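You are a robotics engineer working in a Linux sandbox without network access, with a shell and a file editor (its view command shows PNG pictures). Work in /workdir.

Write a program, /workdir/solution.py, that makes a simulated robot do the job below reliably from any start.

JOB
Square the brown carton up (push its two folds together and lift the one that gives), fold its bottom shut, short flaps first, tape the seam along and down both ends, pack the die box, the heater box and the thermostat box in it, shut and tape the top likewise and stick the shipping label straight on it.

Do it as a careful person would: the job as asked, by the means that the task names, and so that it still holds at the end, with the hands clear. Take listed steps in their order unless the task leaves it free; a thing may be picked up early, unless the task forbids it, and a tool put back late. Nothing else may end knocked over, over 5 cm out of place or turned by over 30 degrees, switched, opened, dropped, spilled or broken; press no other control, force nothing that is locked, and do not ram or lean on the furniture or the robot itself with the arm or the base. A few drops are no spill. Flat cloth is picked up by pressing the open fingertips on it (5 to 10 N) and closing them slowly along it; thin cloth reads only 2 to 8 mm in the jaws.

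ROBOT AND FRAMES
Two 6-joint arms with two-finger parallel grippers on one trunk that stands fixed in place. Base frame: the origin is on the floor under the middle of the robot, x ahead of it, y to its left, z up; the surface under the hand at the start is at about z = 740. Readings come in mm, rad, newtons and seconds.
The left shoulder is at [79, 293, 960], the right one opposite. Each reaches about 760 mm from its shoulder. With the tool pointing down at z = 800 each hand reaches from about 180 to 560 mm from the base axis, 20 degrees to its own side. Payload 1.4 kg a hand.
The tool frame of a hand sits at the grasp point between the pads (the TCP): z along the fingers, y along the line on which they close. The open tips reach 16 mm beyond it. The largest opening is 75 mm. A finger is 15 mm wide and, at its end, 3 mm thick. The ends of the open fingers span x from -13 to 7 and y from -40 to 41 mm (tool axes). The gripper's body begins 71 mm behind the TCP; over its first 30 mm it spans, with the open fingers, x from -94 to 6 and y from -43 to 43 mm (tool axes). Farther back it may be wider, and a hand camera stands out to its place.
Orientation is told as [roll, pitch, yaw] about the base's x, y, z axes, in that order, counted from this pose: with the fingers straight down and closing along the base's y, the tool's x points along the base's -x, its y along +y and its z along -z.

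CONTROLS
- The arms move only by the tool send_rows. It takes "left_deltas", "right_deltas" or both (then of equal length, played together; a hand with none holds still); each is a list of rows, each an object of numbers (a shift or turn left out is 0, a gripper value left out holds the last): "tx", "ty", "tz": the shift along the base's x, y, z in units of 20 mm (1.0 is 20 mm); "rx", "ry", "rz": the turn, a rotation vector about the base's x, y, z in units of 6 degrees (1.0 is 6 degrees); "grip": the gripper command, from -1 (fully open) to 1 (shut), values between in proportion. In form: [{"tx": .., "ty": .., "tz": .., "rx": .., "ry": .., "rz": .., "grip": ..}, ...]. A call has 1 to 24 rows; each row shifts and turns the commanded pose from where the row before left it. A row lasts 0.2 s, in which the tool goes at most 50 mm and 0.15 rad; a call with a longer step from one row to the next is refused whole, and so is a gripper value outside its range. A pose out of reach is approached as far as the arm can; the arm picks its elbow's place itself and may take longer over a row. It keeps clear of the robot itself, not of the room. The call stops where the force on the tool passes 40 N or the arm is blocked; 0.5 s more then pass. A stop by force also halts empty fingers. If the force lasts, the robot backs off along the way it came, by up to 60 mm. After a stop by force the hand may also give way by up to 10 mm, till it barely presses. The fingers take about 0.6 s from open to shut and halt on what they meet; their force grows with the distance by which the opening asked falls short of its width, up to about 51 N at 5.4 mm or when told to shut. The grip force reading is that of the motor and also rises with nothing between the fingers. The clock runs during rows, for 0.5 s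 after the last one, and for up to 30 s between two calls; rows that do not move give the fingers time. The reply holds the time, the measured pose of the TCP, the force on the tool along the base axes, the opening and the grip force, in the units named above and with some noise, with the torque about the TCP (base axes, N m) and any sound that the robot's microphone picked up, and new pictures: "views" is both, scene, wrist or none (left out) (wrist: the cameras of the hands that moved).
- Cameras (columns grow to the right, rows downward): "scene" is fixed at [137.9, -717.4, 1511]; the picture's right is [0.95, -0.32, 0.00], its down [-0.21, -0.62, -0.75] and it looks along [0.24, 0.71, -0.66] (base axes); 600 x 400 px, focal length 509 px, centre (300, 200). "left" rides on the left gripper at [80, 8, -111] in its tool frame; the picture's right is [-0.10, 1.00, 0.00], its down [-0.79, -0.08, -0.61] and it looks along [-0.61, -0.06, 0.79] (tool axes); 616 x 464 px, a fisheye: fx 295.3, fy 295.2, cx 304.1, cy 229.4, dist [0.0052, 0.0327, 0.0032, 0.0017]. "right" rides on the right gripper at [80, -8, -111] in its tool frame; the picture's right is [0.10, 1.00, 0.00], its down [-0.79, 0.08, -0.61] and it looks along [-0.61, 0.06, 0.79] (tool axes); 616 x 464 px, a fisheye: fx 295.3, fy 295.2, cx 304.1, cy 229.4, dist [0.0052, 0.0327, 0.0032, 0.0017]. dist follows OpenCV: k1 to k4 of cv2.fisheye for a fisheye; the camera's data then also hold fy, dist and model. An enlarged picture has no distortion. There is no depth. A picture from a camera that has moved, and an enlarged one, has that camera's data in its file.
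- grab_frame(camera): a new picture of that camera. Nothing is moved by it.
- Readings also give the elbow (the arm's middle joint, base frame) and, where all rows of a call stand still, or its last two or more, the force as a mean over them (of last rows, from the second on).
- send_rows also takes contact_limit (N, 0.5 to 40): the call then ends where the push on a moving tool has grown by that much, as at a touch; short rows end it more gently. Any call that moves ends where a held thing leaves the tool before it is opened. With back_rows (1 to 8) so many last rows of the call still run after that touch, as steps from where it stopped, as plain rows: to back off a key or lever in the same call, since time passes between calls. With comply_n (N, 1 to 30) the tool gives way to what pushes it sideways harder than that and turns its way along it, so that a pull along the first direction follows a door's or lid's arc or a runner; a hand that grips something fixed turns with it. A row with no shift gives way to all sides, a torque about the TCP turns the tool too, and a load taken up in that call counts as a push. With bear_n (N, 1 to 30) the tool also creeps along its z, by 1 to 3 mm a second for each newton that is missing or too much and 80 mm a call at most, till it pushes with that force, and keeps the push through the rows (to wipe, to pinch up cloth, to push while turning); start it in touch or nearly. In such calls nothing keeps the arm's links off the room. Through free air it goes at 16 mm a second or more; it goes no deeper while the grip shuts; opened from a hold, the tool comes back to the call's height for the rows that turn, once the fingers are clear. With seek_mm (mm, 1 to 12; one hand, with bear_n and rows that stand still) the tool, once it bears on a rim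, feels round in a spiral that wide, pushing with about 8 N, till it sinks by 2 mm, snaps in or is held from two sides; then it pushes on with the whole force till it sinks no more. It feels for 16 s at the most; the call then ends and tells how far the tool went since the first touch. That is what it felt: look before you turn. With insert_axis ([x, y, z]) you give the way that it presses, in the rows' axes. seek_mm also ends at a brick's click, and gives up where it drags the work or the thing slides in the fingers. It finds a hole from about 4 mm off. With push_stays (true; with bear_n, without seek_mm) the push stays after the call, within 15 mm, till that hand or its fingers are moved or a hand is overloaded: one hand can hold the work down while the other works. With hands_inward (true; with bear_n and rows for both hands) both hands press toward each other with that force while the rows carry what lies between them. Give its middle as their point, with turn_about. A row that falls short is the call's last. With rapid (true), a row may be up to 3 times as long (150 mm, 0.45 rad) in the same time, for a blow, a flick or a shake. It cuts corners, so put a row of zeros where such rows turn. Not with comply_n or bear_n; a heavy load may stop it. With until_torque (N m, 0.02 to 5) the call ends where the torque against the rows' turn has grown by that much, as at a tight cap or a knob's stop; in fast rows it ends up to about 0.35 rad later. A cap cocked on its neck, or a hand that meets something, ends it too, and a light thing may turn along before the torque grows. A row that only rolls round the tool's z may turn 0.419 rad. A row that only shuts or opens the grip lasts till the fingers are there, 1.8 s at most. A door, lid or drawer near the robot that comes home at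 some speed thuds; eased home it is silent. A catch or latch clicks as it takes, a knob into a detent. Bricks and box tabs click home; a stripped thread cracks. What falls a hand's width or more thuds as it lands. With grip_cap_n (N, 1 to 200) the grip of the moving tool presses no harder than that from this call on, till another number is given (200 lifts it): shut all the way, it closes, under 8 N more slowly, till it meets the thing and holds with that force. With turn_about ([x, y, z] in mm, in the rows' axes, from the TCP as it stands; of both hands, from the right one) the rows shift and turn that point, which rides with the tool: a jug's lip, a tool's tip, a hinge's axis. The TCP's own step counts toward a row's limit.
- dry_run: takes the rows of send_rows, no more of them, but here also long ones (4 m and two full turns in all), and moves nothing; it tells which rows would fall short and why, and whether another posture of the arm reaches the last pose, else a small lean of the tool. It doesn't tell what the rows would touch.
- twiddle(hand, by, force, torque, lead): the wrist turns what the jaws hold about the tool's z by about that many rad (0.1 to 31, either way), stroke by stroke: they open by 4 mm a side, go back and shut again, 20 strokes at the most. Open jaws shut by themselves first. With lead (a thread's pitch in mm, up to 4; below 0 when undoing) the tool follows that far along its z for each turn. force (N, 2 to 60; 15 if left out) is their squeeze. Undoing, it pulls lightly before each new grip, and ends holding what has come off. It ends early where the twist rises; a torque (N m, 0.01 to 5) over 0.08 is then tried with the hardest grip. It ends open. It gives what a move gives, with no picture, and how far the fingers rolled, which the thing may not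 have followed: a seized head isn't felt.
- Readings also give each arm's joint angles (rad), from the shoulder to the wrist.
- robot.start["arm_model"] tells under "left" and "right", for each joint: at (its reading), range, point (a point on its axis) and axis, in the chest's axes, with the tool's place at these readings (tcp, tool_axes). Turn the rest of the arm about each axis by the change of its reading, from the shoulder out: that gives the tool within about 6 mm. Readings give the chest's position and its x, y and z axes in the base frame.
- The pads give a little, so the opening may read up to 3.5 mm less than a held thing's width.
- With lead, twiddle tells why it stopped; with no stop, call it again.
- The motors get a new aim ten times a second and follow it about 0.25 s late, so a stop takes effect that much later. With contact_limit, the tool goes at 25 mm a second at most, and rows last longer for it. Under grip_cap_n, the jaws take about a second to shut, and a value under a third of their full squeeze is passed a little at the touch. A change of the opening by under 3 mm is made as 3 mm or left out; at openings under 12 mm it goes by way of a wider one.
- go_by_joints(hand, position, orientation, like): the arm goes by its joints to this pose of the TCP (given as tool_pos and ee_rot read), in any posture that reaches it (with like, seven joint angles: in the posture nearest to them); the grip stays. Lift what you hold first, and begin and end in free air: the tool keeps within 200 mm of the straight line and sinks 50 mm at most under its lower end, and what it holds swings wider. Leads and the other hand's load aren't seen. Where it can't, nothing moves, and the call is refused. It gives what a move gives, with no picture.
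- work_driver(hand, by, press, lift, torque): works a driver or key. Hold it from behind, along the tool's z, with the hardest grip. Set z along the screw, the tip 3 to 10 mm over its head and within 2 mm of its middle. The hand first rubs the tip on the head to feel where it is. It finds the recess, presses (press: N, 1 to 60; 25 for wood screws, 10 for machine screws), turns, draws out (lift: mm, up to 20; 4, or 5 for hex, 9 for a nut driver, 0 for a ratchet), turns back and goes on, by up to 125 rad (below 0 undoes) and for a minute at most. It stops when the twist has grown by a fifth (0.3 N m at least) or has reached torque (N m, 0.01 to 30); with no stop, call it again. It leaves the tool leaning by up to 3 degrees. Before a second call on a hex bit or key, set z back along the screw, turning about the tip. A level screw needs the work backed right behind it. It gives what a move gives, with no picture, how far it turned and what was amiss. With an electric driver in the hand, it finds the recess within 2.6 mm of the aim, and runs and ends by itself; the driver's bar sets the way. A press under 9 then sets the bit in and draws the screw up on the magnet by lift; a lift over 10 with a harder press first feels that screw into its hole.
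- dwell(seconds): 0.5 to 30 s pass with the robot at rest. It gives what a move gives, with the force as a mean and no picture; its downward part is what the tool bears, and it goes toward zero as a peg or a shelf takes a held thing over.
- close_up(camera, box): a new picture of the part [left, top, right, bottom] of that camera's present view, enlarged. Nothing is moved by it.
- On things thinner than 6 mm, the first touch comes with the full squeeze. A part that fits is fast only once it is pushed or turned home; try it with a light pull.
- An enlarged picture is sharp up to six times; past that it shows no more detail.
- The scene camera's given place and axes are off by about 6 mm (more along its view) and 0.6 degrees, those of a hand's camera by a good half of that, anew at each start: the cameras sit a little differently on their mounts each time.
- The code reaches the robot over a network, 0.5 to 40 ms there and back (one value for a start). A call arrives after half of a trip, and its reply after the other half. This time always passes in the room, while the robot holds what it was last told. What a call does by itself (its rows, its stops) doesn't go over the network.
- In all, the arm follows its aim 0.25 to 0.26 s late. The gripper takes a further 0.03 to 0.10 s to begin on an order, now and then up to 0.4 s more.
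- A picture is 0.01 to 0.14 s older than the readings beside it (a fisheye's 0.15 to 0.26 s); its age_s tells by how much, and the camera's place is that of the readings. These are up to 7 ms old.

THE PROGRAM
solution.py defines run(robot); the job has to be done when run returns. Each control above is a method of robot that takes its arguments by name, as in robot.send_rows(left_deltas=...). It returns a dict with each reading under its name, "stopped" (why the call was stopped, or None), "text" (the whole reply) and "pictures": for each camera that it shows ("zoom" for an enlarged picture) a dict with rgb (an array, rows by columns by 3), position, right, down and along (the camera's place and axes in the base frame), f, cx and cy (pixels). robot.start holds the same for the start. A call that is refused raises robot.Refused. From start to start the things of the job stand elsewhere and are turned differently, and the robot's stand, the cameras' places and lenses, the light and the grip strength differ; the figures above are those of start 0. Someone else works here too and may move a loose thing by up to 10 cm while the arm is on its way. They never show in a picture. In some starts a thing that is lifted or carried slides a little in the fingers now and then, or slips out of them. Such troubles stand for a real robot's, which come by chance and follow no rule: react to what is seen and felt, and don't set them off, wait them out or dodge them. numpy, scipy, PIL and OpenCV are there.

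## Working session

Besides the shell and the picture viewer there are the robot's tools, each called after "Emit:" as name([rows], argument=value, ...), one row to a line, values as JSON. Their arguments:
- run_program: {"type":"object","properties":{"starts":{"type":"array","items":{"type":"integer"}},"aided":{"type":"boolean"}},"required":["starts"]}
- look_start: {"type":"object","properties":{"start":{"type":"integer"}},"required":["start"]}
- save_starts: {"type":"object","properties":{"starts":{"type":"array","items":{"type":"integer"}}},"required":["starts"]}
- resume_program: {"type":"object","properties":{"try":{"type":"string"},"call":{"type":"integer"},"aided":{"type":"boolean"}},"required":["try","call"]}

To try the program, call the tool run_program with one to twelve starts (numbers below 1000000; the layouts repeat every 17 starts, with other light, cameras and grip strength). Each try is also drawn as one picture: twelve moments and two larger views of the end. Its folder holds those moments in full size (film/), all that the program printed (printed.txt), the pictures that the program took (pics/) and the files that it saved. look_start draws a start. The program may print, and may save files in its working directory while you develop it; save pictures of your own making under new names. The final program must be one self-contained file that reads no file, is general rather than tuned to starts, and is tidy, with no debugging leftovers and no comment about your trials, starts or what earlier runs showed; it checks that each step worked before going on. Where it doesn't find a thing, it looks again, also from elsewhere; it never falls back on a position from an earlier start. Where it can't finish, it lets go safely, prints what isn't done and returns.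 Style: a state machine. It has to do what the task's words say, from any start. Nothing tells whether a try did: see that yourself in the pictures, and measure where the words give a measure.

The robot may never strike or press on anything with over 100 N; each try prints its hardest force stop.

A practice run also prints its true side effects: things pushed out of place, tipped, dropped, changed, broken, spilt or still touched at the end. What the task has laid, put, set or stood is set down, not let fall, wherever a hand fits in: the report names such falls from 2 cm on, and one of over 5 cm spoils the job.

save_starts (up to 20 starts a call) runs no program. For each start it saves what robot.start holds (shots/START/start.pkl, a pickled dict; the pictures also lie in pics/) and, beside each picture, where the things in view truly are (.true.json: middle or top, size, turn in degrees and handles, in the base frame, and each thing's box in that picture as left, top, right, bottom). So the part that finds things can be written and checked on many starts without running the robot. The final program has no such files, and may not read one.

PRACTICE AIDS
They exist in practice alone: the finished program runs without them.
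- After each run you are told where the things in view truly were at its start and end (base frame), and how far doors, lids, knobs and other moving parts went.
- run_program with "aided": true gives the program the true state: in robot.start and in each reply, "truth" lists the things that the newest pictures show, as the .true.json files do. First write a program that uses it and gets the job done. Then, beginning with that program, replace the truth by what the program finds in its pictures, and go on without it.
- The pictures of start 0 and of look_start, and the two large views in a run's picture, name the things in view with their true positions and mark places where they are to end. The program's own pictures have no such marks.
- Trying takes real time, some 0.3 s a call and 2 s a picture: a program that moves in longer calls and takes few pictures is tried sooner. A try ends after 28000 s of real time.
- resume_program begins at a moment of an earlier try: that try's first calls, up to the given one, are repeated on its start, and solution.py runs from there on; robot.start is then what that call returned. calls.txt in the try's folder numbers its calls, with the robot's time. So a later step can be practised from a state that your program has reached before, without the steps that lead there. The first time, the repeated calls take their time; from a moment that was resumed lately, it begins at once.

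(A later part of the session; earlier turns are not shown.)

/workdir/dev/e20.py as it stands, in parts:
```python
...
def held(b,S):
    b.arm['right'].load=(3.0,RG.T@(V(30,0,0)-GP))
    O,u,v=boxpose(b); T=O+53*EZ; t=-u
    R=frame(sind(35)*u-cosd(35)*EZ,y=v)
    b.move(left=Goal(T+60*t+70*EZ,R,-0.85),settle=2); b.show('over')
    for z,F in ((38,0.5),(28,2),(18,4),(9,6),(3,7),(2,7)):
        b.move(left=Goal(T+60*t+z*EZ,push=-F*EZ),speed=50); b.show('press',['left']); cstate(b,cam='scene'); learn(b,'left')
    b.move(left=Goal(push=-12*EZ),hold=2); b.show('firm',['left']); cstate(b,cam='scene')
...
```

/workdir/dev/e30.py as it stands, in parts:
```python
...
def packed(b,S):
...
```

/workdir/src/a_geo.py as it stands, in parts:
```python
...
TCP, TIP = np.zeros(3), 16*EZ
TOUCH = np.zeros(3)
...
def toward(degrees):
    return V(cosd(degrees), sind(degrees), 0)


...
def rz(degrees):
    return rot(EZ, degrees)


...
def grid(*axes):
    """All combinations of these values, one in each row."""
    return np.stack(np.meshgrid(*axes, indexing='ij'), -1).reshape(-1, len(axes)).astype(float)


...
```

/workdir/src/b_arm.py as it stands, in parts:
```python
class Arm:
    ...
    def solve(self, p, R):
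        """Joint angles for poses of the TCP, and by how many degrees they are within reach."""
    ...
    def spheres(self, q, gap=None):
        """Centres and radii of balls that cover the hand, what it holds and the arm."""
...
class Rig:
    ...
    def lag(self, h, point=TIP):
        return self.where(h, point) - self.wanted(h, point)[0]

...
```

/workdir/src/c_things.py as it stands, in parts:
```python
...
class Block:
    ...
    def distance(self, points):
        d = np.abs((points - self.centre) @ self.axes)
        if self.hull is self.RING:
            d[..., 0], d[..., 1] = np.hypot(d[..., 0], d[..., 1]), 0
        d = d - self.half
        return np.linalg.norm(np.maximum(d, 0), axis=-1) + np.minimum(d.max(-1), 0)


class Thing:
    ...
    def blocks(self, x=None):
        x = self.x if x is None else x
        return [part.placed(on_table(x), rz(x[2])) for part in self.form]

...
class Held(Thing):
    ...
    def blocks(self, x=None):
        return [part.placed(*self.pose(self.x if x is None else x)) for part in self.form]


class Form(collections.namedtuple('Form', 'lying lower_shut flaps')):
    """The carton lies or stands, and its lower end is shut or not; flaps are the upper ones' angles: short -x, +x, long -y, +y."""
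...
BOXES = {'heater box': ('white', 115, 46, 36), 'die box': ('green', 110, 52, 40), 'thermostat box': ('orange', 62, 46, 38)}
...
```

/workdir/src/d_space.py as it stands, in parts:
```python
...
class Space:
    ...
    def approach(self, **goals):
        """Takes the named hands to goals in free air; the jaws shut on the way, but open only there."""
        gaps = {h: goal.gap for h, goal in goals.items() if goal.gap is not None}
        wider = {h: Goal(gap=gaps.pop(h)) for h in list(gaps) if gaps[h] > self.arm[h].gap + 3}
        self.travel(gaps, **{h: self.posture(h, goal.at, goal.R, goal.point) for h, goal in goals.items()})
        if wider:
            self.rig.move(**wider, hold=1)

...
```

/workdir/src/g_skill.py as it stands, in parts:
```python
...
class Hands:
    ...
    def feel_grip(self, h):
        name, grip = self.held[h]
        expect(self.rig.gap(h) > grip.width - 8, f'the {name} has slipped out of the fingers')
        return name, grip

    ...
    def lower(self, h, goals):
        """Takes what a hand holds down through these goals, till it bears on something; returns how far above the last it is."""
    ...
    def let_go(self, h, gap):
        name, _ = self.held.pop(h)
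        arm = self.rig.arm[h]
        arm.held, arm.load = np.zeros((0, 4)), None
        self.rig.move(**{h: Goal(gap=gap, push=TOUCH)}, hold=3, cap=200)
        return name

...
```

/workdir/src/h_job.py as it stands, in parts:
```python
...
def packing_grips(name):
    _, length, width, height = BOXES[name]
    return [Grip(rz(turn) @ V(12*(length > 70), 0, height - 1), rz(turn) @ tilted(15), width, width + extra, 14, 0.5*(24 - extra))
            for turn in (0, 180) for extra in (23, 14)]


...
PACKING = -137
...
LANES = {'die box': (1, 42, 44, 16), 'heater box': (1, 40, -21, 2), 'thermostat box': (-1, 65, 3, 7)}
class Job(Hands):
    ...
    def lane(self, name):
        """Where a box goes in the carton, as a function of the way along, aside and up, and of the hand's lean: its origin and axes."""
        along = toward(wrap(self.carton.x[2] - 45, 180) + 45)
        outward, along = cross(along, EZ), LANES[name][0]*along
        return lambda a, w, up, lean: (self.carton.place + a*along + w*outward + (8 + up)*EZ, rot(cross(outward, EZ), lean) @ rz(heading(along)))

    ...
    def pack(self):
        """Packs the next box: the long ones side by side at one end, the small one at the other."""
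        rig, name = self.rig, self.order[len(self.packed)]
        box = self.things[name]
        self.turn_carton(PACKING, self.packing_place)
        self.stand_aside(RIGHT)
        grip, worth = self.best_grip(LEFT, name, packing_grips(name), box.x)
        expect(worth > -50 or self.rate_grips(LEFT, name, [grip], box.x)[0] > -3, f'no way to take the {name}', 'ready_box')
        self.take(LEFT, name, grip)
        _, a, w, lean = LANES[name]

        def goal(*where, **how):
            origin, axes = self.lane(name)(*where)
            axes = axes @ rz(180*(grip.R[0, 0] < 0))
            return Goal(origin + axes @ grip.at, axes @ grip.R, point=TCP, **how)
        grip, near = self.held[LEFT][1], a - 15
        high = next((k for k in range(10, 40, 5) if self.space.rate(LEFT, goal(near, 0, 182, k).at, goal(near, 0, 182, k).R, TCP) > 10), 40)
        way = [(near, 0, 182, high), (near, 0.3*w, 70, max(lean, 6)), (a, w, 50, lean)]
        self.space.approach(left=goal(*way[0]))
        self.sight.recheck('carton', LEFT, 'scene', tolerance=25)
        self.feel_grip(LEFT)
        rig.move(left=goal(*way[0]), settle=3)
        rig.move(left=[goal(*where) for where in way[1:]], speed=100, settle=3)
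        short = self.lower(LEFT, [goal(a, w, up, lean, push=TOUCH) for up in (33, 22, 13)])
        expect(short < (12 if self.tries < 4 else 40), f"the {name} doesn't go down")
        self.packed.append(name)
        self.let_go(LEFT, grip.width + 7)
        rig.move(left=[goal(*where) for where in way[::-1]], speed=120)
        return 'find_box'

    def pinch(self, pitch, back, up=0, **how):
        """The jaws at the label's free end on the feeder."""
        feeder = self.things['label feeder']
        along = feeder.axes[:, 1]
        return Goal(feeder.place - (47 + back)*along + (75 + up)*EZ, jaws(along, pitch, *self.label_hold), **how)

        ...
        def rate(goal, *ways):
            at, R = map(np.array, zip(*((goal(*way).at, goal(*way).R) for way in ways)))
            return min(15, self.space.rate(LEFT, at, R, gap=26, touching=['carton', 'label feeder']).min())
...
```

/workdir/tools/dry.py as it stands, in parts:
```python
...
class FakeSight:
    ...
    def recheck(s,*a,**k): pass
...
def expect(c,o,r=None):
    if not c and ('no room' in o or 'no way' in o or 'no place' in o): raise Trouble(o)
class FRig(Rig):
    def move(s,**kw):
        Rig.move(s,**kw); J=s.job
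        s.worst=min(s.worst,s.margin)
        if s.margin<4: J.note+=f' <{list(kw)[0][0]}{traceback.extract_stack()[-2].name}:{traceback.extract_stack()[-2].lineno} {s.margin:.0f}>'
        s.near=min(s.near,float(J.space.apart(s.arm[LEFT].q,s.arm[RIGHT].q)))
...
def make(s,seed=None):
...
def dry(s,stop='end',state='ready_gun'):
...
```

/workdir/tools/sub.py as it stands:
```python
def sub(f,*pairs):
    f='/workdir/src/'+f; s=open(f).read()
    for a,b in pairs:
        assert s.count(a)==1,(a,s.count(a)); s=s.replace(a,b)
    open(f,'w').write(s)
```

```bash
cd /workdir && cat > /tmp/p.py <<'E'
import sys
sys.argv=['x']
exec(open('/workdir/tools/dry.py').read().split("if __name__")[0])
J=make(14); rig=J.rig; c=J.carton
c.form=Form(False,True,Form.OPEN); c.x[:4]=368,-82,-135,90
J.space.things={'carton':c}
arm=rig.arm[LEFT]
print(TIP,TCP)
for name in BOXES:
  _,a,w,lean=LANES[name]
  for gi in (0,):
    grip=packing_grips(name)[gi]
    box=J.things[name]
    def goal(*where):
        origin,axes=J.lane(name)(*where); axes=axes@rz(180*(grip.R[0,0]<0))
        return origin+axes@grip.at,axes@grip.R,origin,axes
    def ev(*where):
        p,R,o,A=goal(*where); q,m=arm.solve(p,R)
        C,r=arm.spheres(q,grip.width)
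        d=np.min([b.distance(C)-r for b in c.blocks()],0)
        pts=o+(grid(np.linspace(-1,1,5),(-1,1),(0,1,2))*box.form[0].half)@A.T
        return m,d[:26].min(),d[26:].min(),min(b.distance(pts).min() for b in c.blocks()),int(26+d[26:].argmin())
    near=a-15
    print(name,[(up,next((k for k in range(0,45,2) if ev(near,0,up,k)[0]>10),None)) for up in (182,165,150,130,110,90)])
    high=next((k for k in range(10,40,5) if ev(near,0,182,k)[0]>10),40)
    way=np.array([(near,0,182,high),(near,0.3*w,70,max(lean,6)),(a,w,50,lean),(a,w,13,lean)])
    for i in range(3):
      for s in np.linspace(0,1,7 if i==0 else 3)[i>0:]:
        x=way[i]+s*(way[i+1]-way[i]); print('  ',x.round(),np.round(ev(*x)))
E
python /tmp/p.py; grep -h "packing_place" src/*.py; grep -n "pack:22" -h runs/109_start*/log.txt | grep -E "pack:2217" | cut -c1-120 | head -50
```

```text
        self.packing_place = max(((base + r*toward(a))[:2] for r, a in grid((490, 505, 518), np.arange(-55.5, -46, 1.5))),
        return np.vstack([self.working_room(self.bench), self.working_room(self.packing_place)])
        with self.space.supposing(changes | gone | {'carton': bulk(V(*self.packing_place, PACKING), (216, 156, 176))}):
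        self.turn_carton(PACKING, self.packing_place)
530:[423] t670 pack:2217 | l [441 -58 837] e[ 0.6 -0.7 0.7] r0 F[-4 4 -2] g52
531:[423] t670 pack:2217 | l [441 -58 837] e[ 0.6 -0.7 0.7] r0 F[-4 4 -2] g52
562:[448] t708 pack:2217 | l [399 -23 831] e[ 0.3 -0.5 -0.2] r0 F[ 1 -2 1] g45
563:[448] t708 pack:2217 | l [399 -23 831] e[ 0.3 -0.5 -0.2] r0 F[ 1 -2 1] g45
593:[471] t742 pack:2217 | l [ 326 -114 836] e[-0.1 0.5 2.1] r0 F[1 0 0] g45
602:[475] t746 pack:2217 | l [432 -67 833] e[-1.3 2.1 -1.5] r1 F[-2 3 -2] g52
603:[475] t746 pack:2217 | l [432 -67 833] e[-1.3 2.1 -1.5] r1 F[-2 3 -2] g52
656:[516] t805 pack:2217 | l [396 -40 834] e[ 2.5 -4.2 1.2] r1 F[ 2 -1 -1] g45
657:[517] t806 pack:2217 | l [394 -37 833] e[ 1.1 -1.4 0.6] r1 F[ 2 -3 -0] g45
658:[517] t806 pack:2217 | l [394 -37 833] e[ 1.1 -1.4 0.6] r1 F[ 2 -3 -0] g45
688:[542] t846 pack:2217 | l [ 319 -129 832] e[ 0.1 -0.3 -1.8] r0 F[-2 4 -0] g45
689:[542] t846 pack:2217 | l [ 319 -129 832] e[ 0.1 -0.3 -1.8] r0 F[-2 4 -0] g45
517:[414] t672 pack:2217 | l [438 -60 836] e[-0.5 0.8 -0.1] r0 F[-3 4 -3] g52
518:[414] t672 pack:2217 | l [438 -60 836] e[-0.5 0.8 -0.1] r0 F[-3 4 -3] g52
550:[440] t712 pack:2217 | l [404 -31 833] e[ 0.5 -0.2 0.2] r0 F[ 0 -0 -0] g45
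551:[440] t712 pack:2217 | l [404 -31 833] e[ 0.5 -0.2 0.2] r0 F[ 0 -0 -0] g45
585:[468] t753 pack:2217 | l [ 334 -127 837] e[-1.4 -1.2 0.9] r0 F[-3 2 -1] g45
586:[468] t753 pack:2217 | l [ 334 -127 837] e[-1.4 -1.2 0.9] r0 F[-3 2 -1] g45
528:[426] t678 pack:2217 | l [434 -87 872] e[ 3.9 -18.8 38.1] r7 F[-5 -1 20] g51
529:[427] t679 pack:2217 | l [434 -85 862] e[ 4 -17.3 28.2] r5 F[-9 -1 28] g51
531:[428] t680 pack:2217 | l [436 -87 875] e[0 0 0] r0 F[ 1 -1 10] g51
532:[428] t680 pack:2217 | l [436 -87 875] e[0 0 0] r0 F[ 1 -1 10] g51
533:TROUBLE the left hand was stopped: stopped in row 2 (left hand): the arm was blocked (hand on something outside); th
587:[471] t740 pack:2217 | l [438 -71 870] e[ 0.4 -9.2 37 ] r3 F[-8 6 21] g52
588:[472] t741 pack:2217 | l [450 -73 862] e[ 11.6 -11.5 28.7] r5 F[-10 2 27] g51
589:[473] t742 pack:2217 | l [447 -72 853] e[ 9.2 -10.2 20.4] r5 F[-10 -1 31] g51
590:[473] t742 pack:2217 | l [447 -72 853] e[ 9.2 -10.2 20.4] r5 F[-10 -1 31] g51
648:[518] t807 pack:2217 | l [437 -71 844] e[ 2.7 -3.7 9 ] r1 F[-2 0 3] g51
649:[519] t808 pack:2217 | l [437 -71 838] e[ 2.5 -3.5 3.1] r1 F[-3 -1 2] g51
650:[520] t809 pack:2217 | l [434 -68 832] e[-0.1 -0.2 -2.5] r0 F[ 0 -1 1] g51
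651:[520] t809 pack:2217 | l [434 -68 832] e[-0.1 -0.2 -2.5] r0 F[ 0 -1 1] g51
719:[579] t897 pack:2217 | l [398 -36 835] e[ 4.9 -8 1.7] r2 F[-0 -3 2] g45
720:[580] t898 pack:2217 | l [397 -34 834] e[ 3.7 -6.5 0.5] r2 F[ 1 -2 1] g45
721:[581] t899 pack:2217 | l [391 -24 833] e[-2 3.2 -0 ] r1 F[ 0 -2 2] g45
722:[581] t899 pack:2217 | l [391 -24 833] e[-2 3.2 -0 ] r1 F[ 0 -2 2] g45
780:[628] t973 pack:2217 | l [404 -32 833] e[ 4.4 -6.8 1.2] r2 F[-0 -1 1] g45
781:[629] t974 pack:2217 | l [401 -28 833] e[ 2 -2.9 0.5] r1 F[ 0 -0 1] g45
782:[630] t975 pack:2217 | l [400 -27 831] e[ 0.8 -1.3 -0.8] r0 F[-0 -0 1] g45
783:[630] t975 pack:2217 | l [400 -27 831] e[ 0.8 -1.3 -0.8] r0 F[-0 -0 1] g45
839:[675] t1042 pack:2217 | l [404 -36 834] e[ 3.1 -8.4 2.1] r2 F[-1 -1 2] g45
840:[676] t1043 pack:2217 | l [403 -33 833] e[ 1.7 -5.8 0.7] r1 F[ 1 -4 0] g45
841:[677] t1044 pack:2217 | l [402 -23 830] e[ 1.3 3.8 -1.6] r1 F[ 2 -3 0] g45
842:[677] t1044 pack:2217 | l [402 -23 830] e[ 1.3 3.8 -1.6] r1 F[ 2 -3 0] g45
899:[723] t1110 pack:2217 | l [403 -27 832] e[ 3.8 -1.2 0.4] r1 F[ 1 -2 1] g45
900:[724] t1111 pack:2217 | l [400 -27 830] e[ 0.4 -1.4 -1.7] r0 F[0 0 1] g45
901:[724] t1111 pack:2217 | l [400 -27 830] e[ 0.4 -1.4 -1.7] r0 F[0 0 1] g45
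947:[762] t1165 pack:2217 | l [ 333 -128 848] e[ 9.1 -10 14.3] r3 F[ 4 -2 11] g45
948:[763] t1166 pack:2217 | l [ 331 -127 848] e[ 7.8 -9.4 13.4] r3 F[ 4 -1 13] g45
949:[764] t1167 pack:2217 | l [ 331 -127 847] e[ 7.4 -9.1 12.6] r3 F[ 6 -2 14] g45
950:[764] t1167 pack:2217 | l [ 331 -127 847] e[ 7.4 -9.1 12.6] r3 F[ 6 -2 14] g45Traceback (most recent call last):
  File "/tmp/p.py", line 3, in <module>
    exec(open('/workdir/tools/dry.py').read().split("if __name__")[0])
    ~~~~^^^^^^^^^^^^^^^^^^^^^^^^^^^^^^^^^^^^^^^^^^^^^^^^^^^^^^^^^^^^^^
  File "<string>", line 1
    exec(open('/workdir/tools/lay.py').read().split("
                                                    ^
SyntaxError: unterminated string literal (detected at line 1)
```

```bash
cd /workdir && sed -i 's/read().split("if __name__")\[0\])$/read().rsplit("if __name__",1)[0])/' /tmp/p.py && python /tmp/p.py
```

```text
[ 0.  0. 16.] [0. 0. 0.]
heater box [(182, 12), (165, 10), (150, 8), (130, 6), (110, 4), (90, 2)]
   [ 25.   0. 182.  15.] [20. 47. 89. 23. 26.]
   [ 25.  -1. 163.  14.] [21. 36. 72. 17. 26.]
   [ 25.  -2. 145.  12.] [23. 27. 56. 17. 26.]
   [ 25.  -3. 126.  10.] [24. 16. 40. 17. 26.]
   [ 25.  -4. 107.   9.] [25.  8. 25. 17. 26.]
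   [25. -5. 89.  8.] [26.  6. 14. 17. 26.]
   [25. -6. 70.  6.] [27.  7. 10. 17. 28.]
   [ 32. -14.  60.   4.] [27.  3.  6. 10. 30.]
   [ 40. -21.  50.   2.] [27. -2.  2.  2. 32.]
   [ 40. -21.  32.   2.] [30. -2.  2.  2. 32.]
   [ 40. -21.  13.   2.] [33. -2.  2.  2. 32.]
die box [(182, 12), (165, 10), (150, 8), (130, 6), (110, 4), (90, 2)]
   [ 27.   0. 182.  15.] [19. 46. 93. 23. 26.]
   [ 27.   2. 163.  15.] [23. 36. 75. 18. 26.]
   [ 27.   4. 145.  15.] [28. 27. 57. 18. 26.]
   [ 27.   7. 126.  16.] [31. 16. 40. 18. 26.]
   [ 27.   9. 107.  16.] [35.  9. 25. 18. 26.]
   [27. 11. 89. 16.] [39.  7. 14. 18. 26.]
   [27. 13. 70. 16.] [41.  9. 11. 18. 30.]
   [34. 29. 60. 16.] [39. 12. 24. 10. 32.]
   [42. 44. 50. 16.] [38. -4. 12.  1. 27.]
   [42. 44. 32. 16.] [38. -4. 12.  1. 27.]
   [42. 44. 13. 16.] [38. -4.  5.  1. 40.]
thermostat box [(182, 8), (165, 6), (150, 4), (130, 2), (110, 0), (90, 0)]
   [ 50.   0. 182.  10.] [17. 50. 97. 25. 27.]
   [ 50.   0. 163.  10.] [20. 40. 79. 19. 27.]
   [ 50.   0. 145.   9.] [23. 32. 62. 19. 27.]
   [ 50.   0. 126.   8.] [26. 22. 46. 19. 27.]
   [ 50.   1. 107.   8.] [26. 14. 31. 19. 27.]
   [50.  1. 89.  8.] [26. 12. 20. 19. 27.]
   [50.  1. 70.  7.] [26. 13. 16. 19. 29.]
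   [58.  2. 60.  7.] [25. 14. 16. 12. 33.]
   [65.  3. 50.  7.] [24. 15. 16.  4. 33.]
   [65.  3. 32.  7.] [24. 15. 16.  4. 33.]
   [65.  3. 13.  7.] [24. 15. 12.  4. 40.]
```

```bash
cd /workdir && sed -n 225,346p src/g_skill.py; sed -n 69,103p src/h_job.py; for d in runs/10[0-9]_start*; do awk '/=== pack call/{f=1} f&&/pic#.*C\[/{print FILENAME, $0; exit}' $d/log.txt 2>/dev/null; done | sed 's/.*runs.//; s/pic#.*\]y//' | grep -E "[fklr]t=" | cut -c1-150
```

```text
        self.space.approach(**{h: Goal(spot(-25, 90), pusher, 0), OTHER[h]: Goal(spot(*above, True), holder, 0)})
        self.sight.recheck('carton', *HANDS)
        crease = carton.crease(flap)[0]
        go(((-22, 57, None), (*before, None)), settle=3)
        carton.forms = [form.folded(angle, flap) for angle in (rest, 0, rest/2)]
        go(*[((-12, 57, TOUCH), (d, z, -force*EZ)) for d, z, force in (*way, stay)], *map(push, path[:3]), speed=60)
        more = 0
        for done, step in zip(path[2:-3], path[3:-2]):
            more += 0.1*np.clip(behind(done), -15, 15)
            go(push(step, more), speed=60)
        expect(behind(path[-3]) < 27, "the flap doesn't give", remedy)
        go(*map(push, path[-2:]), speed=60, hold=10*(flap > 1))
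        expect(norm(rig.lag(h)) < 20 and abs(behind(path[-1])) < 17, "the flap doesn't go down", remedy)
        go(((50, 22, TOUCH), (*(way or [stay])[-1][:2], TOUCH)), ((35, 55, TOUCH), (*before, TOUCH)), speed=80)
        go(((25, 90, None), (*above, None)))
        carton.form, carton.forms = carton.forms[0], []

    def rate_grips(self, h, name, grips, x):
        """How well a thing in this state can be taken with each grip."""
        at, R = (np.array([getattr(grip, part) for grip in grips]) for part in ('at', 'R'))
        at, R, gaps = on_table(x) + at @ rz(x[2]).T, rz(x[2]) @ R, np.array([grip.opening for grip in grips])
        rate = np.zeros(len(grips))
        for gap in set(gaps):
            k = gaps == gap
            rate[k] = np.min([self.space.rate(h, at[k] - back*R[k, :, 2], R[k], TCP, gap=gap, without=[name]) for back in (0, 35, 70)], 0)
        return rate

    def grasp(self, h, name, grip):
        rig, arm, thing = self.rig, self.rig.arm[h], self.things[name]
        self.space.approach(**{h: grip.goal(thing.x, back=70, gap=grip.opening)})
        self.sight.recheck(name, h)
        rig.move(**{h: grip.goal(thing.x, back=30)}, settle=2)
        rig.move(**{h: grip.goal(thing.x, push=TOUCH)}, speed=80)
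        if norm(rig.lag(h, TCP)) > 7:
            rig.steer(h, [], TCP)
            rig.move(**{h: grip.goal(thing.x, push=TOUCH)})
        expect(norm(rig.lag(h, TCP)) < 13, f"the hand doesn't get down to the {name}")
        rig.move(**{h: Goal(gap=0, push=TOUCH)}, hold=7, cap=grip.squeeze)
        if not -6 < rig.gap(h) - grip.width < 4:
            rig.move(**{h: Goal(gap=grip.opening, push=TOUCH)}, hold=3, cap=200)
            raise Trouble(f"the {name} isn't in the fingers")
        off = grip.R.T @ (thing.axes.T @ (rig.where(h, TCP) - thing.place) - grip.at)
        grip = grip.moved(grip.R @ (off*V(1, 0, 1)))
        balls = thing.balls()
        arm.held = np.column_stack([(balls[:, :3] - grip.at) @ grip.R, balls[:, 3]])
        arm.load = thing.weight, arm.held[:, :3].mean(0)
        self.held[h] = name, grip
        del self.space.things[name]

    def take(self, h, name, grip):
        self.grasp(h, name, grip)
        self.rig.move(**{h: self.held[h][1].goal(self.things[name].x, up=25)}, speed=100)

    def feel_grip(self, h):
        name, grip = self.held[h]
        expect(self.rig.gap(h) > grip.width - 8, f'the {name} has slipped out of the fingers')
        return name, grip

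    def check_grip(self, h, form, *cameras):
        """Looks how a held thing sits in the fingers by now."""
        name, grip = self.feel_grip(h)
        tcp, R = self.rig.pose(h)
        axes = R @ grip.R.T
        seen = self.sight.check_hold(h, form, tcp - axes @ grip.at, axes, (5, 1.5, 5, 0.7, 5, 0.7), *cameras)
        if seen is not None:
            origin, axes = seen
            self.held[h] = name, Grip(axes.T @ (tcp - origin), axes.T @ R, grip.width, grip.opening, grip.squeeze)

    def lower(self, h, goals):
        """Takes what a hand holds down through these goals, till it bears on something; returns how far above the last it is."""
        rig = self.rig
        free = rig.force(h)[2]
        for k, goal in enumerate(goals + goals[-1:]*3):
            if k >= len(goals):
                if rig.lag(h, TCP)[2] < 4:
                    break
                rig.steer(h, [EX, EY], TCP, 0.8)
            rig.move(**{h: goal}, speed=50)
            if rig.force(h)[2] - free > 9 and rig.lag(h, TCP)[2] > 3:
                break
        self.feel_grip(h)
        return (rig.where(h, TCP) - goals[-1].at)[2]

    def let_go(self, h, gap):
        name, _ = self.held.pop(h)
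        arm = self.rig.arm[h]
        arm.held, arm.load = np.zeros((0, 4)), None
        self.rig.move(**{h: Goal(gap=gap, push=TOUCH)}, hold=3, cap=200)
        return name

    def put(self, h, x):
        """Sets what a hand holds down on the table."""
        grip = self.held[h][1]
        self.space.approach(**{h: grip.goal(x, up=28)})
        self.rig.move(**{h: grip.goal(x, up=20)}, settle=3)
        self.lower(h, [grip.goal(x, up=up, push=TOUCH) for up in (8, -2)])
        self.leave(h, x)

    def leave(self, h, x):
        name, grip = self.held[h]
        self.things[name].x, self.space.things[name] = x, self.things[name]
        self.let_go(h, grip.opening)
        self.rig.move(**{h: grip.goal(x, back=70)})

    def back_off(self):
        """Takes both hands off whatever they touch; what they have lost is noted as lying about."""
        for h, (name, grip) in list(self.held.items()):
            if self.rig.gap(h) < grip.width - 8:
                self.space.things[self.let_go(h, grip.opening)] = self.things[name]
                self.things[name].forms = fallen_forms(name)
        goals = {}
        for h in HANDS:
            at, R = self.rig.where(h), self.rig.wanted(h)[1]
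            away = unit((at - self.carton.place)*FLAT)
            ways = np.array([at + far*unit(way) for far in (100, 70, 35, 10) for way in (-R[:, 2], EZ - R[:, 2], EZ, EZ + away, EZ - unit(at*EY))])
            q, margin = self.rig.arm[h].solve(ways - R @ TIP, np.array([R]*len(ways)))
            worth = np.minimum(np.minimum(margin, self.space.room({h: q})), 15) - 0.7*np.arange(len(ways))
            goals[h] = [Goal(at, push=TOUCH), Goal(ways[np.argmax(worth)])]
        self.rig.move(**goals, speed=100)
        self.rig.realign()


    def __init__(self, rig):
        super().__init__(rig)
        self.visits, self.troubled = collections.Counter(), False
        self.gun, self.gun_moved = self.things['tape gun'], False
        self.folded = self.taped = 0
        self.fold_height, self.label_hold, self.order, self.done = 6.8, (1, 0), list(LANES), set()

    def step(self, state):
        if self.troubled:
            self.recover()
        return getattr(self, state)()

    def run(self, state='survey'):
        while state != 'end':
            stage = state, self.carton.form.lower_shut, self.folded, self.taped, len(self.packed)
            self.tries = self.visits[stage] = self.visits[stage] + 1
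            if self.tries > self.TRIES[state]:
                state = {'return_gun': 'withdraw', 'withdraw': 'end'}.get(state, 'return_gun')
                continue
            try:
                state = self.step(state)
            except Trouble as why:
                print(f"{state.replace('_', ' ')}: {why}")
                state, self.troubled = why.remedy or self.REMEDIES.get(state, state), True
        left = [step for step in self.STEPS if step not in self.done] + ['put the tape gun back']*self.gun_moved
        print('Not done: ' + ', '.join(left) if left else 'The job is done.')

    def recover(self):
        """Frees the hands, so that a state can begin anew."""
        self.back_off()
        for h, (name, _) in list(self.held.items()):
            self.things[name].forms = fallen_forms(name)
            self.put(h, self.things[name].x)
        self.troubled = False
```

```bash
cd /workdir && cat > /tmp/e.py <<'E'
exec(open('tools/sub.py').read())
s=open('src/h_job.py').read()
a=s.index("        grip, near = self.held[LEFT][1], a - 15"); b=s.index("    def pinch(self")
s=s[:a]+'''
        def midway(up, **how):
            """As upright as the arm allows, with the hand midway between the long flaps."""
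            slant = high - (182 - up)/14
            return goal(a - 15, min(1.4*slant, 22) + aside, up, slant, **how)
        grip, aside = self.held[LEFT][1], 0
        for high in range(10, 41, 3):
            if self.space.rate(LEFT, midway(182).at, midway(182).R, TCP) > 10:
                break
        self.space.approach(left=midway(182))
        self.sight.recheck('carton', LEFT, 'scene', tolerance=25)
        self.feel_grip(LEFT)
        way = []
        for _ in range(3):
            rig.move(left=midway(182), settle=3)
            if self.lower(LEFT, [midway(up, push=TOUCH) for up in (125, 103, 86, 70)]) < 10:
                way = [goal(a, w, 50, lean), midway(70)]
                rig.move(left=way[0], speed=100, settle=3)
                if self.lower(LEFT, [goal(a, w, up, lean, push=TOUCH) for up in (33, 22, 13)]) < (12 if self.tries < 4 else 40):
                    self.packed.append(name)
                    self.let_go(LEFT, grip.width + 7)
                break
            aside += math.copysign(8, rig.lag(LEFT) @ toward(PACKING + 90))
        rig.move(left=[*way, midway(182)], speed=120)
        expect(name in self.packed, f"the {name} doesn't go in")
        return 'find_box'

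'''+s[b:]
open('src/h_job.py','w').write(s)
E
python /tmp/e.py; cat mk.sh; python tools/dry.py 0 9 14 2>&1 | cut -c1-900
```

```text
#!/bin/bash
# ./mk.sh [dev|final] ; CK=glob STOP=state X=extra.py
cd /workdir
cat src/[a-y]_*.py > solution.py
if [ "$1" = final ]; then cat src/z_run.py >> solution.py; else
cat src/dev.py >> solution.py
[ -n "$X" ] && cat $X >> solution.py
[ -n "$PY" ] && echo "$PY" >> solution.py
[ -n "$STOP" ] && echo "STOP='$STOP'" >> solution.py
if [ -n "$CK" ]; then f=$(ls $CK); echo "RESUME = '$(base64 -w0 $f)'" >> solution.py; echo $f; fi
fi
python3 -m py_compile solution.py
0: ready_un m33; ready_un m99; make_rom di(c0) m40; make_rom he(c3) m36; make_rom th(c0) m28; make_rom m99; squareup m10 a48; squareup m99; stand_up m16; fold_sap m21; fold_sap m25; creaseps m30; fold_lap m20; fold_lap m30 a49; tape_end m28 a47; check_pe m90; tape_end m20 a47; check_pe m90; tip_over m22; stand_up m29; find_box m99; packck di(c0) m12; find_box m99; packck he(c0) m13; find_box m99; packck th(c0) m12; find_box m99; fold_sap m19; fold_sap m41; creaseps m45; fold_lap m17; fold_lap m30 a49; tape_end m35 a47; check_pe m90; tape_end m12 a47; check_pe m90; peel_lel m18; lay_lael m35; check_el m90; returnun m33; returnun m99; withdraw m28; t=945
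9: ready_un m33; ready_un m99; make_rom th(c6) m57; make_rom m99; squareup m27 a50; squareup m99; stand_up m15; fold_sap m21; fold_sap m25; creaseps m30; fold_lap m20; fold_lap m30 a49; tape_end m28 a47; check_pe m90; tape_end m20 a47; check_pe m90; tip_over m22; stand_up m29; find_box m99; ready_ox di(c2) m40; find_box m99; packck di(c0) m13; find_box m99; packck he(c0) m14; find_box m99; packck th(c0) m15; find_box m99; fold_sap m20; fold_sap m41; creaseps m45; fold_lap m16; fold_lap m30 a49; tape_end m29 a47; check_pe m90; tape_end m12 a47; check_pe m90; peel_lel m22; lay_lael m20; check_el m90; returnun m33; returnun m99; withdraw m31; t=910
14: ready_un m34; ready_un m99; make_rom di(c3) m12; make_rom he(c0) m31; make_rom m99; squareup m17 a46; squareup m99; stand_up m15; fold_sap m21; fold_sap m25; creaseps m30; fold_lap m20; fold_lap m30 a49; tape_end m28 a47; check_pe m90; tape_end m20 a47; check_pe m90; tip_over m22; stand_up m29; find_box m99; packck di(c0) m12; find_box m99; packck he(c0) m13; find_box m99; packck th(c0) m12; find_box m99; fold_sap m19; fold_sap m41; creaseps m45; fold_lap m17; fold_lap m30 a49; tape_end m33 a47; check_pe m90; tape_end m12 a47; check_pe m90; peel_lel m15; lay_lael m35; check_el m90; returnun m34; returnun m99; withdraw m28; t=929
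```

```bash
cd /workdir && grep -n "TROUBLE" runs/109_start32/log.txt runs/109_start33/log.txt | cut -c1-260; n=$(grep -n "=== return_gun" runs/109_start32/log.txt | head -1 | cut -d: -f1); sed -n "$n,\$p" runs/109_start32/log.txt | cut -c1-170 | head -70
```

```text
runs/109_start32/log.txt:996:TROUBLE the right hand was stopped: stopped in row 3 (right hand): the force on the tool passed its limit at 40 N (the readings are from after the stop); the commanded pose is now the measured one ['return_gun:2331', 'bring_gun:180
runs/109_start32/log.txt:1008:TROUBLE the right hand was stopped: stopped in row 2 (right hand): the force on the tool passed its limit at 40 N (the readings are from after the stop); the commanded pose is now the measured one ['recover:1693', 'put:1567', 'lea
runs/109_start33/log.txt:718:TROUBLE the left and right hand was stopped: stopped in row 13 (left hand): the arm was blocked (hand on something outside); the commanded pose is now the measured one ['fold_long_flap:2075', 'turn_carton:1410', 'shift_carton:1403'
=== return_gun call 780 t1256
[781] pic#166 scene C[455,-95,792]y-66t90 rt=90
   LOCATE tape gun x=[ 387. -497.   39.] err=[ 1.8  3.  -0.2]
[782] t1261 grasp:1500<take:1521<move_gun:1786<bring_gun | r [ 341 -546 819] e[-5.8 7.1 0.4] r1 F[-1 0 1] g0
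[783] t1262 grasp:1500<take:1521<move_gun:1786<bring_gun | r [ 349 -553 818] e[ 1.9 -0.2 -0.6] r0 F[-2 3 1] g52
[784] pic#167 right C[455,-95,792]y-66t90 kb=90 kt=90 rt=90
   RECHECK tape gun x=[ 381. -501.   39.] err=[-3.5 -0.5 -0.2] m0.80 s0.78 n106
[786] t1264 grasp:1502<take:1521<move_gun:1786<bring_gun | r [ 345 -558 795] e[ 2.3 -2.5 0.2] r1 F[-4 2 1] g52
[787] t1265 grasp:1502<take:1521<move_gun:1786<bring_gun | r [ 345 -557 796] e[ 1.9 -1.9 1.2] r0 F[-1 1 -0] g52
[788] t1266 grasp:1502<take:1521<move_gun:1786<bring_gun | r [ 344 -556 796] e[ 0.8 -0.6 0.6] r0 F[ 0 -0 -0] g52
[788] t1266 grasp:1502<take:1521<move_gun:1786<bring_gun | r [ 344 -556 796] e[ 0.8 -0.6 0.6] r0 F[ 0 -0 -0] g52
[789] t1267 grasp:1503<take:1521<move_gun:1786<bring_gun | r [ 348 -556 766] e[ 3.1 -2.8 0.7] r1 F[-0 0 0] g52
[790] t1270 grasp:1508<take:1521<move_gun:1786<bring_gun | r [ 349 -555 749] e[ 2.6 -2.2 -0.5] r1 F[-1 -0 5] g22
[791] t1271 take:1522<move_gun:1786<bring_gun:1804<retur | r [ 345 -553 784] e[-0.6 0.4 -5.3] r1 F[ 0 -1 -6] g22
[792] t1273 move_gun:1792<bring_gun:1804<return_gun:2331 | r [ 320 -450 796] e[ 5.5 -7.4 6.9] r2 F[ 1 -1 -2] g22
[793] t1274 put:1564<move_gun:1793<bring_gun:1804<return | r [ 321 -447 779] e[ 5.3 -4.8 3 ] r1 F[-1 -2 3] g22
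[795] t1276 put:1565<move_gun:1793<bring_gun:1804<return | r [ 320 -448 794] e[ 5.7 -4.6 9.1] r1 F[-1 -4 19] g22
[796] t1277 put:1565<move_gun:1793<bring_gun:1804<return | r [ 320 -448 793] e[ 5.6 -4.5 8.6] r1 F[-2 -4 25] g22
[797] t1278 put:1565<move_gun:1793<bring_gun:1804<return | r [ 318 -446 792] e[ 3.3 -3.3 7.5] r1 F[-1 -3 28] g22
[797] t1278 put:1565<move_gun:1793<bring_gun:1804<return | r [ 318 -446 792] e[ 3.3 -3.3 7.5] r1 F[-1 -3 28] g22
[798] t1279 lower:1548<put:1566<move_gun:1793<bring_gun: | r [ 316 -446 788] e[ 1.8 -2.8 15.2] r1 F[-3 -1 36] g22
[799] TEXT ['stopped in row 3 (right hand): the force on the tool passed its limit at 40 N (the readings are from after the stop); the commanded pose is now the measured 
[799] t1280 lower:1548<put:1566<move_gun:1793<bring_gun: | r [ 320 -449 794] e[0 0 0] r0 F[1 1 7] g22
TROUBLE the right hand was stopped: stopped in row 3 (right hand): the force on the tool passed its limit at 40 N (the readings are from after the stop); the commanded po
=== return_gun call 799 t1280
[800] t1282 back_off:1589<recover:1690 | l [ 363 332 1120] e[ 3.9 -2 -7.6] r1 F[ 1 1 -2] g22 | r [ 286 -433 836] e[-24.9 15.1 -41.6] r7 F[ 0 0 -6] g22
   REALIGN {'right'}
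[802] t1285 put:1564<recover:1693 | r [ 349 -552 779] e[2.5 0 2.7] r1 F[-3 3 1] g22
[804] t1287 put:1565<recover:1693 | r [ 348 -555 794] e[ 2.4 -1.8 9.3] r1 F[-1 3 11] g22
[805] t1288 put:1565<recover:1693 | r [ 348 -555 793] e[ 2.3 -1.5 9 ] r1 F[-3 3 15] g22
[806] t1289 put:1565<recover:1693 | r [ 348 -555 793] e[ 2.2 -1.5 8.6] r1 F[-2 2 18] g22
[806] t1289 put:1565<recover:1693 | r [ 348 -555 793] e[ 2.2 -1.5 8.6] r1 F[-2 2 18] g22
[807] t1290 lower:1548<put:1566<recover:1693 | r [ 347 -555 791] e[ 2 -1.5 18.7] r1 F[-6 6 28] g22
[808] TEXT ['stopped in row 2 (right hand): the force on the tool passed its limit at 40 N (the readings are from after the stop); the commanded pose is now the measured 
[808] t1291 let_go:1558<leave:1572<put:1567<recover:1693 | r [ 346 -552 744] e[0 0 0] r0 F[-1 2 6] g51
TROUBLE the right hand was stopped: stopped in row 2 (right hand): the force on the tool passed its limit at 40 N (the readings are from after the stop); the commanded po
=== return_gun call 808 t1291
[809] t1293 back_off:1589<recover:1690 | l [ 371 331 1206] e[ 8.6 -0.6 -14.2] r2 F[-2 1 -2] g22 | r [ 337 -556 815] e[ -2.9 1.9 -28.7] r2 F[ 0 -0 -2] g52
   REALIGN {'right'}
[811] pic#168 scene C[455,-95,792]y-66t90 kb=90 kt=90 rt=90
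   LOCATE tape gun x=[ 388. -500.   39.] err=[ 2.3  3.2 -0.3]
[812] t1301 grasp:1500<take:1521<move_gun:1786<bring_gun | r [ 348 -554 813] e[-0.5 1.5 -6 ] r0 F[-0 -0 2] g52
[813] pic#169 right C[455,-95,792]y-66t90 kb=90 kt=90 rt=90
   RECHECK tape gun x=[ 386. -504.   39.] err=[-0.4 -1.3 -0.3] m0.60 s0.20 n20
[814] t1303 grasp:1502<take:1521<move_gun:1786<bring_gun | r [ 346 -558 794] e[-0.9 0.9 -1.3] r0 F[-0 0 1] g52
[815] t1304 grasp:1503<take:1521<move_gun:1786<bring_gun | r [ 352 -558 764] e[ 2.5 -0.7 -0.5] r1 F[-1 0 2] g52
[816] t1307 grasp:1508<take:1521<move_gun:1786<bring_gun | r [ 353 -556 748] e[ 2.5 0.2 -1.2] r0 F[-1 -1 6] g22
[817] t1308 take:1522<move_gun:1786<bring_gun:1804<retur | r [ 349 -556 784] e[-1.4 0.2 -5 ] r1 F[-0 -0 -6] g22
[818] t1310 move_gun:1792<bring_gun:1804<return_gun:2331 | r [ 317 -444 788] e[ 0.8 -1 -0.3] r0 F[ 2 -2 -5] g22
[819] t1311 put:1564<move_gun:1793<bring_gun:1804<return | r [ 313 -440 776] e[-4.4 2.4 0.3] r1 F[ 1 -1 -6] g22
[821] t1313 put:1565<move_gun:1793<bring_gun:1804<return | r [ 317 -444 785] e[ 0.9 -1.4 1.5] r1 F[ 3 -1 -5] g22
[821] t1313 put:1565<move_gun:1793<bring_gun:1804<return | r [ 317 -444 785] e[ 0.9 -1.4 1.5] r1 F[ 3 -1 -5] g22
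[822] t1314 lower:1548<put:1566<move_gun:1793<bring_gun: | r [ 317 -443 773] e[ 1.5 -0.8 1.2] r1 F[-1 0 -3] g22
[823] t1315 lower:1548<put:1566<move_gun:1793<bring_gun: | r [ 320 -444 763] e[ 4.4 -1.5 1.4] r1 F[-0 -0 -1] g22
[824] t1317 let_go:1558<leave:1572<put:1567<move_gun:179 | r [ 324 -442 747] e[ 7.2 -0.2 0.9] r2 F[ 1 -1 1] g52
[825] t1318 leave:1573<put:1567<move_gun:1793<bring_gun: | r [ 315 -444 837] e[5.1 0.6 3.1] r2 F[ 1 1 -3] g52
=== return_gun call 825 t1318
[826] pic#170 scene C[455,-95,792]y-66t90 fb=90 ft=90 kb=90 kt=90 lb=90 lt=90 rt=90
   LOCATE tape gun x=[ 379. -410.   15.] err=[1.7 3.9 0.2]
=== withdraw call 826 t1318
[827] t1326 make_way:759<stand_aside:1277<withdraw:2338 | r [ 288 -523 905] e[0.3 1.1 3.4] r1 F[-0 -1 -2] g52
[828] t1328 withdraw:2339 | l [ 354 332 1229] e[-8.6 1 8.6] r2 F[ 1 -0 -2] g75 | r [ 292 -526 900] e[ 4 -2 -2] r1 F[-1 0 2] g75
```

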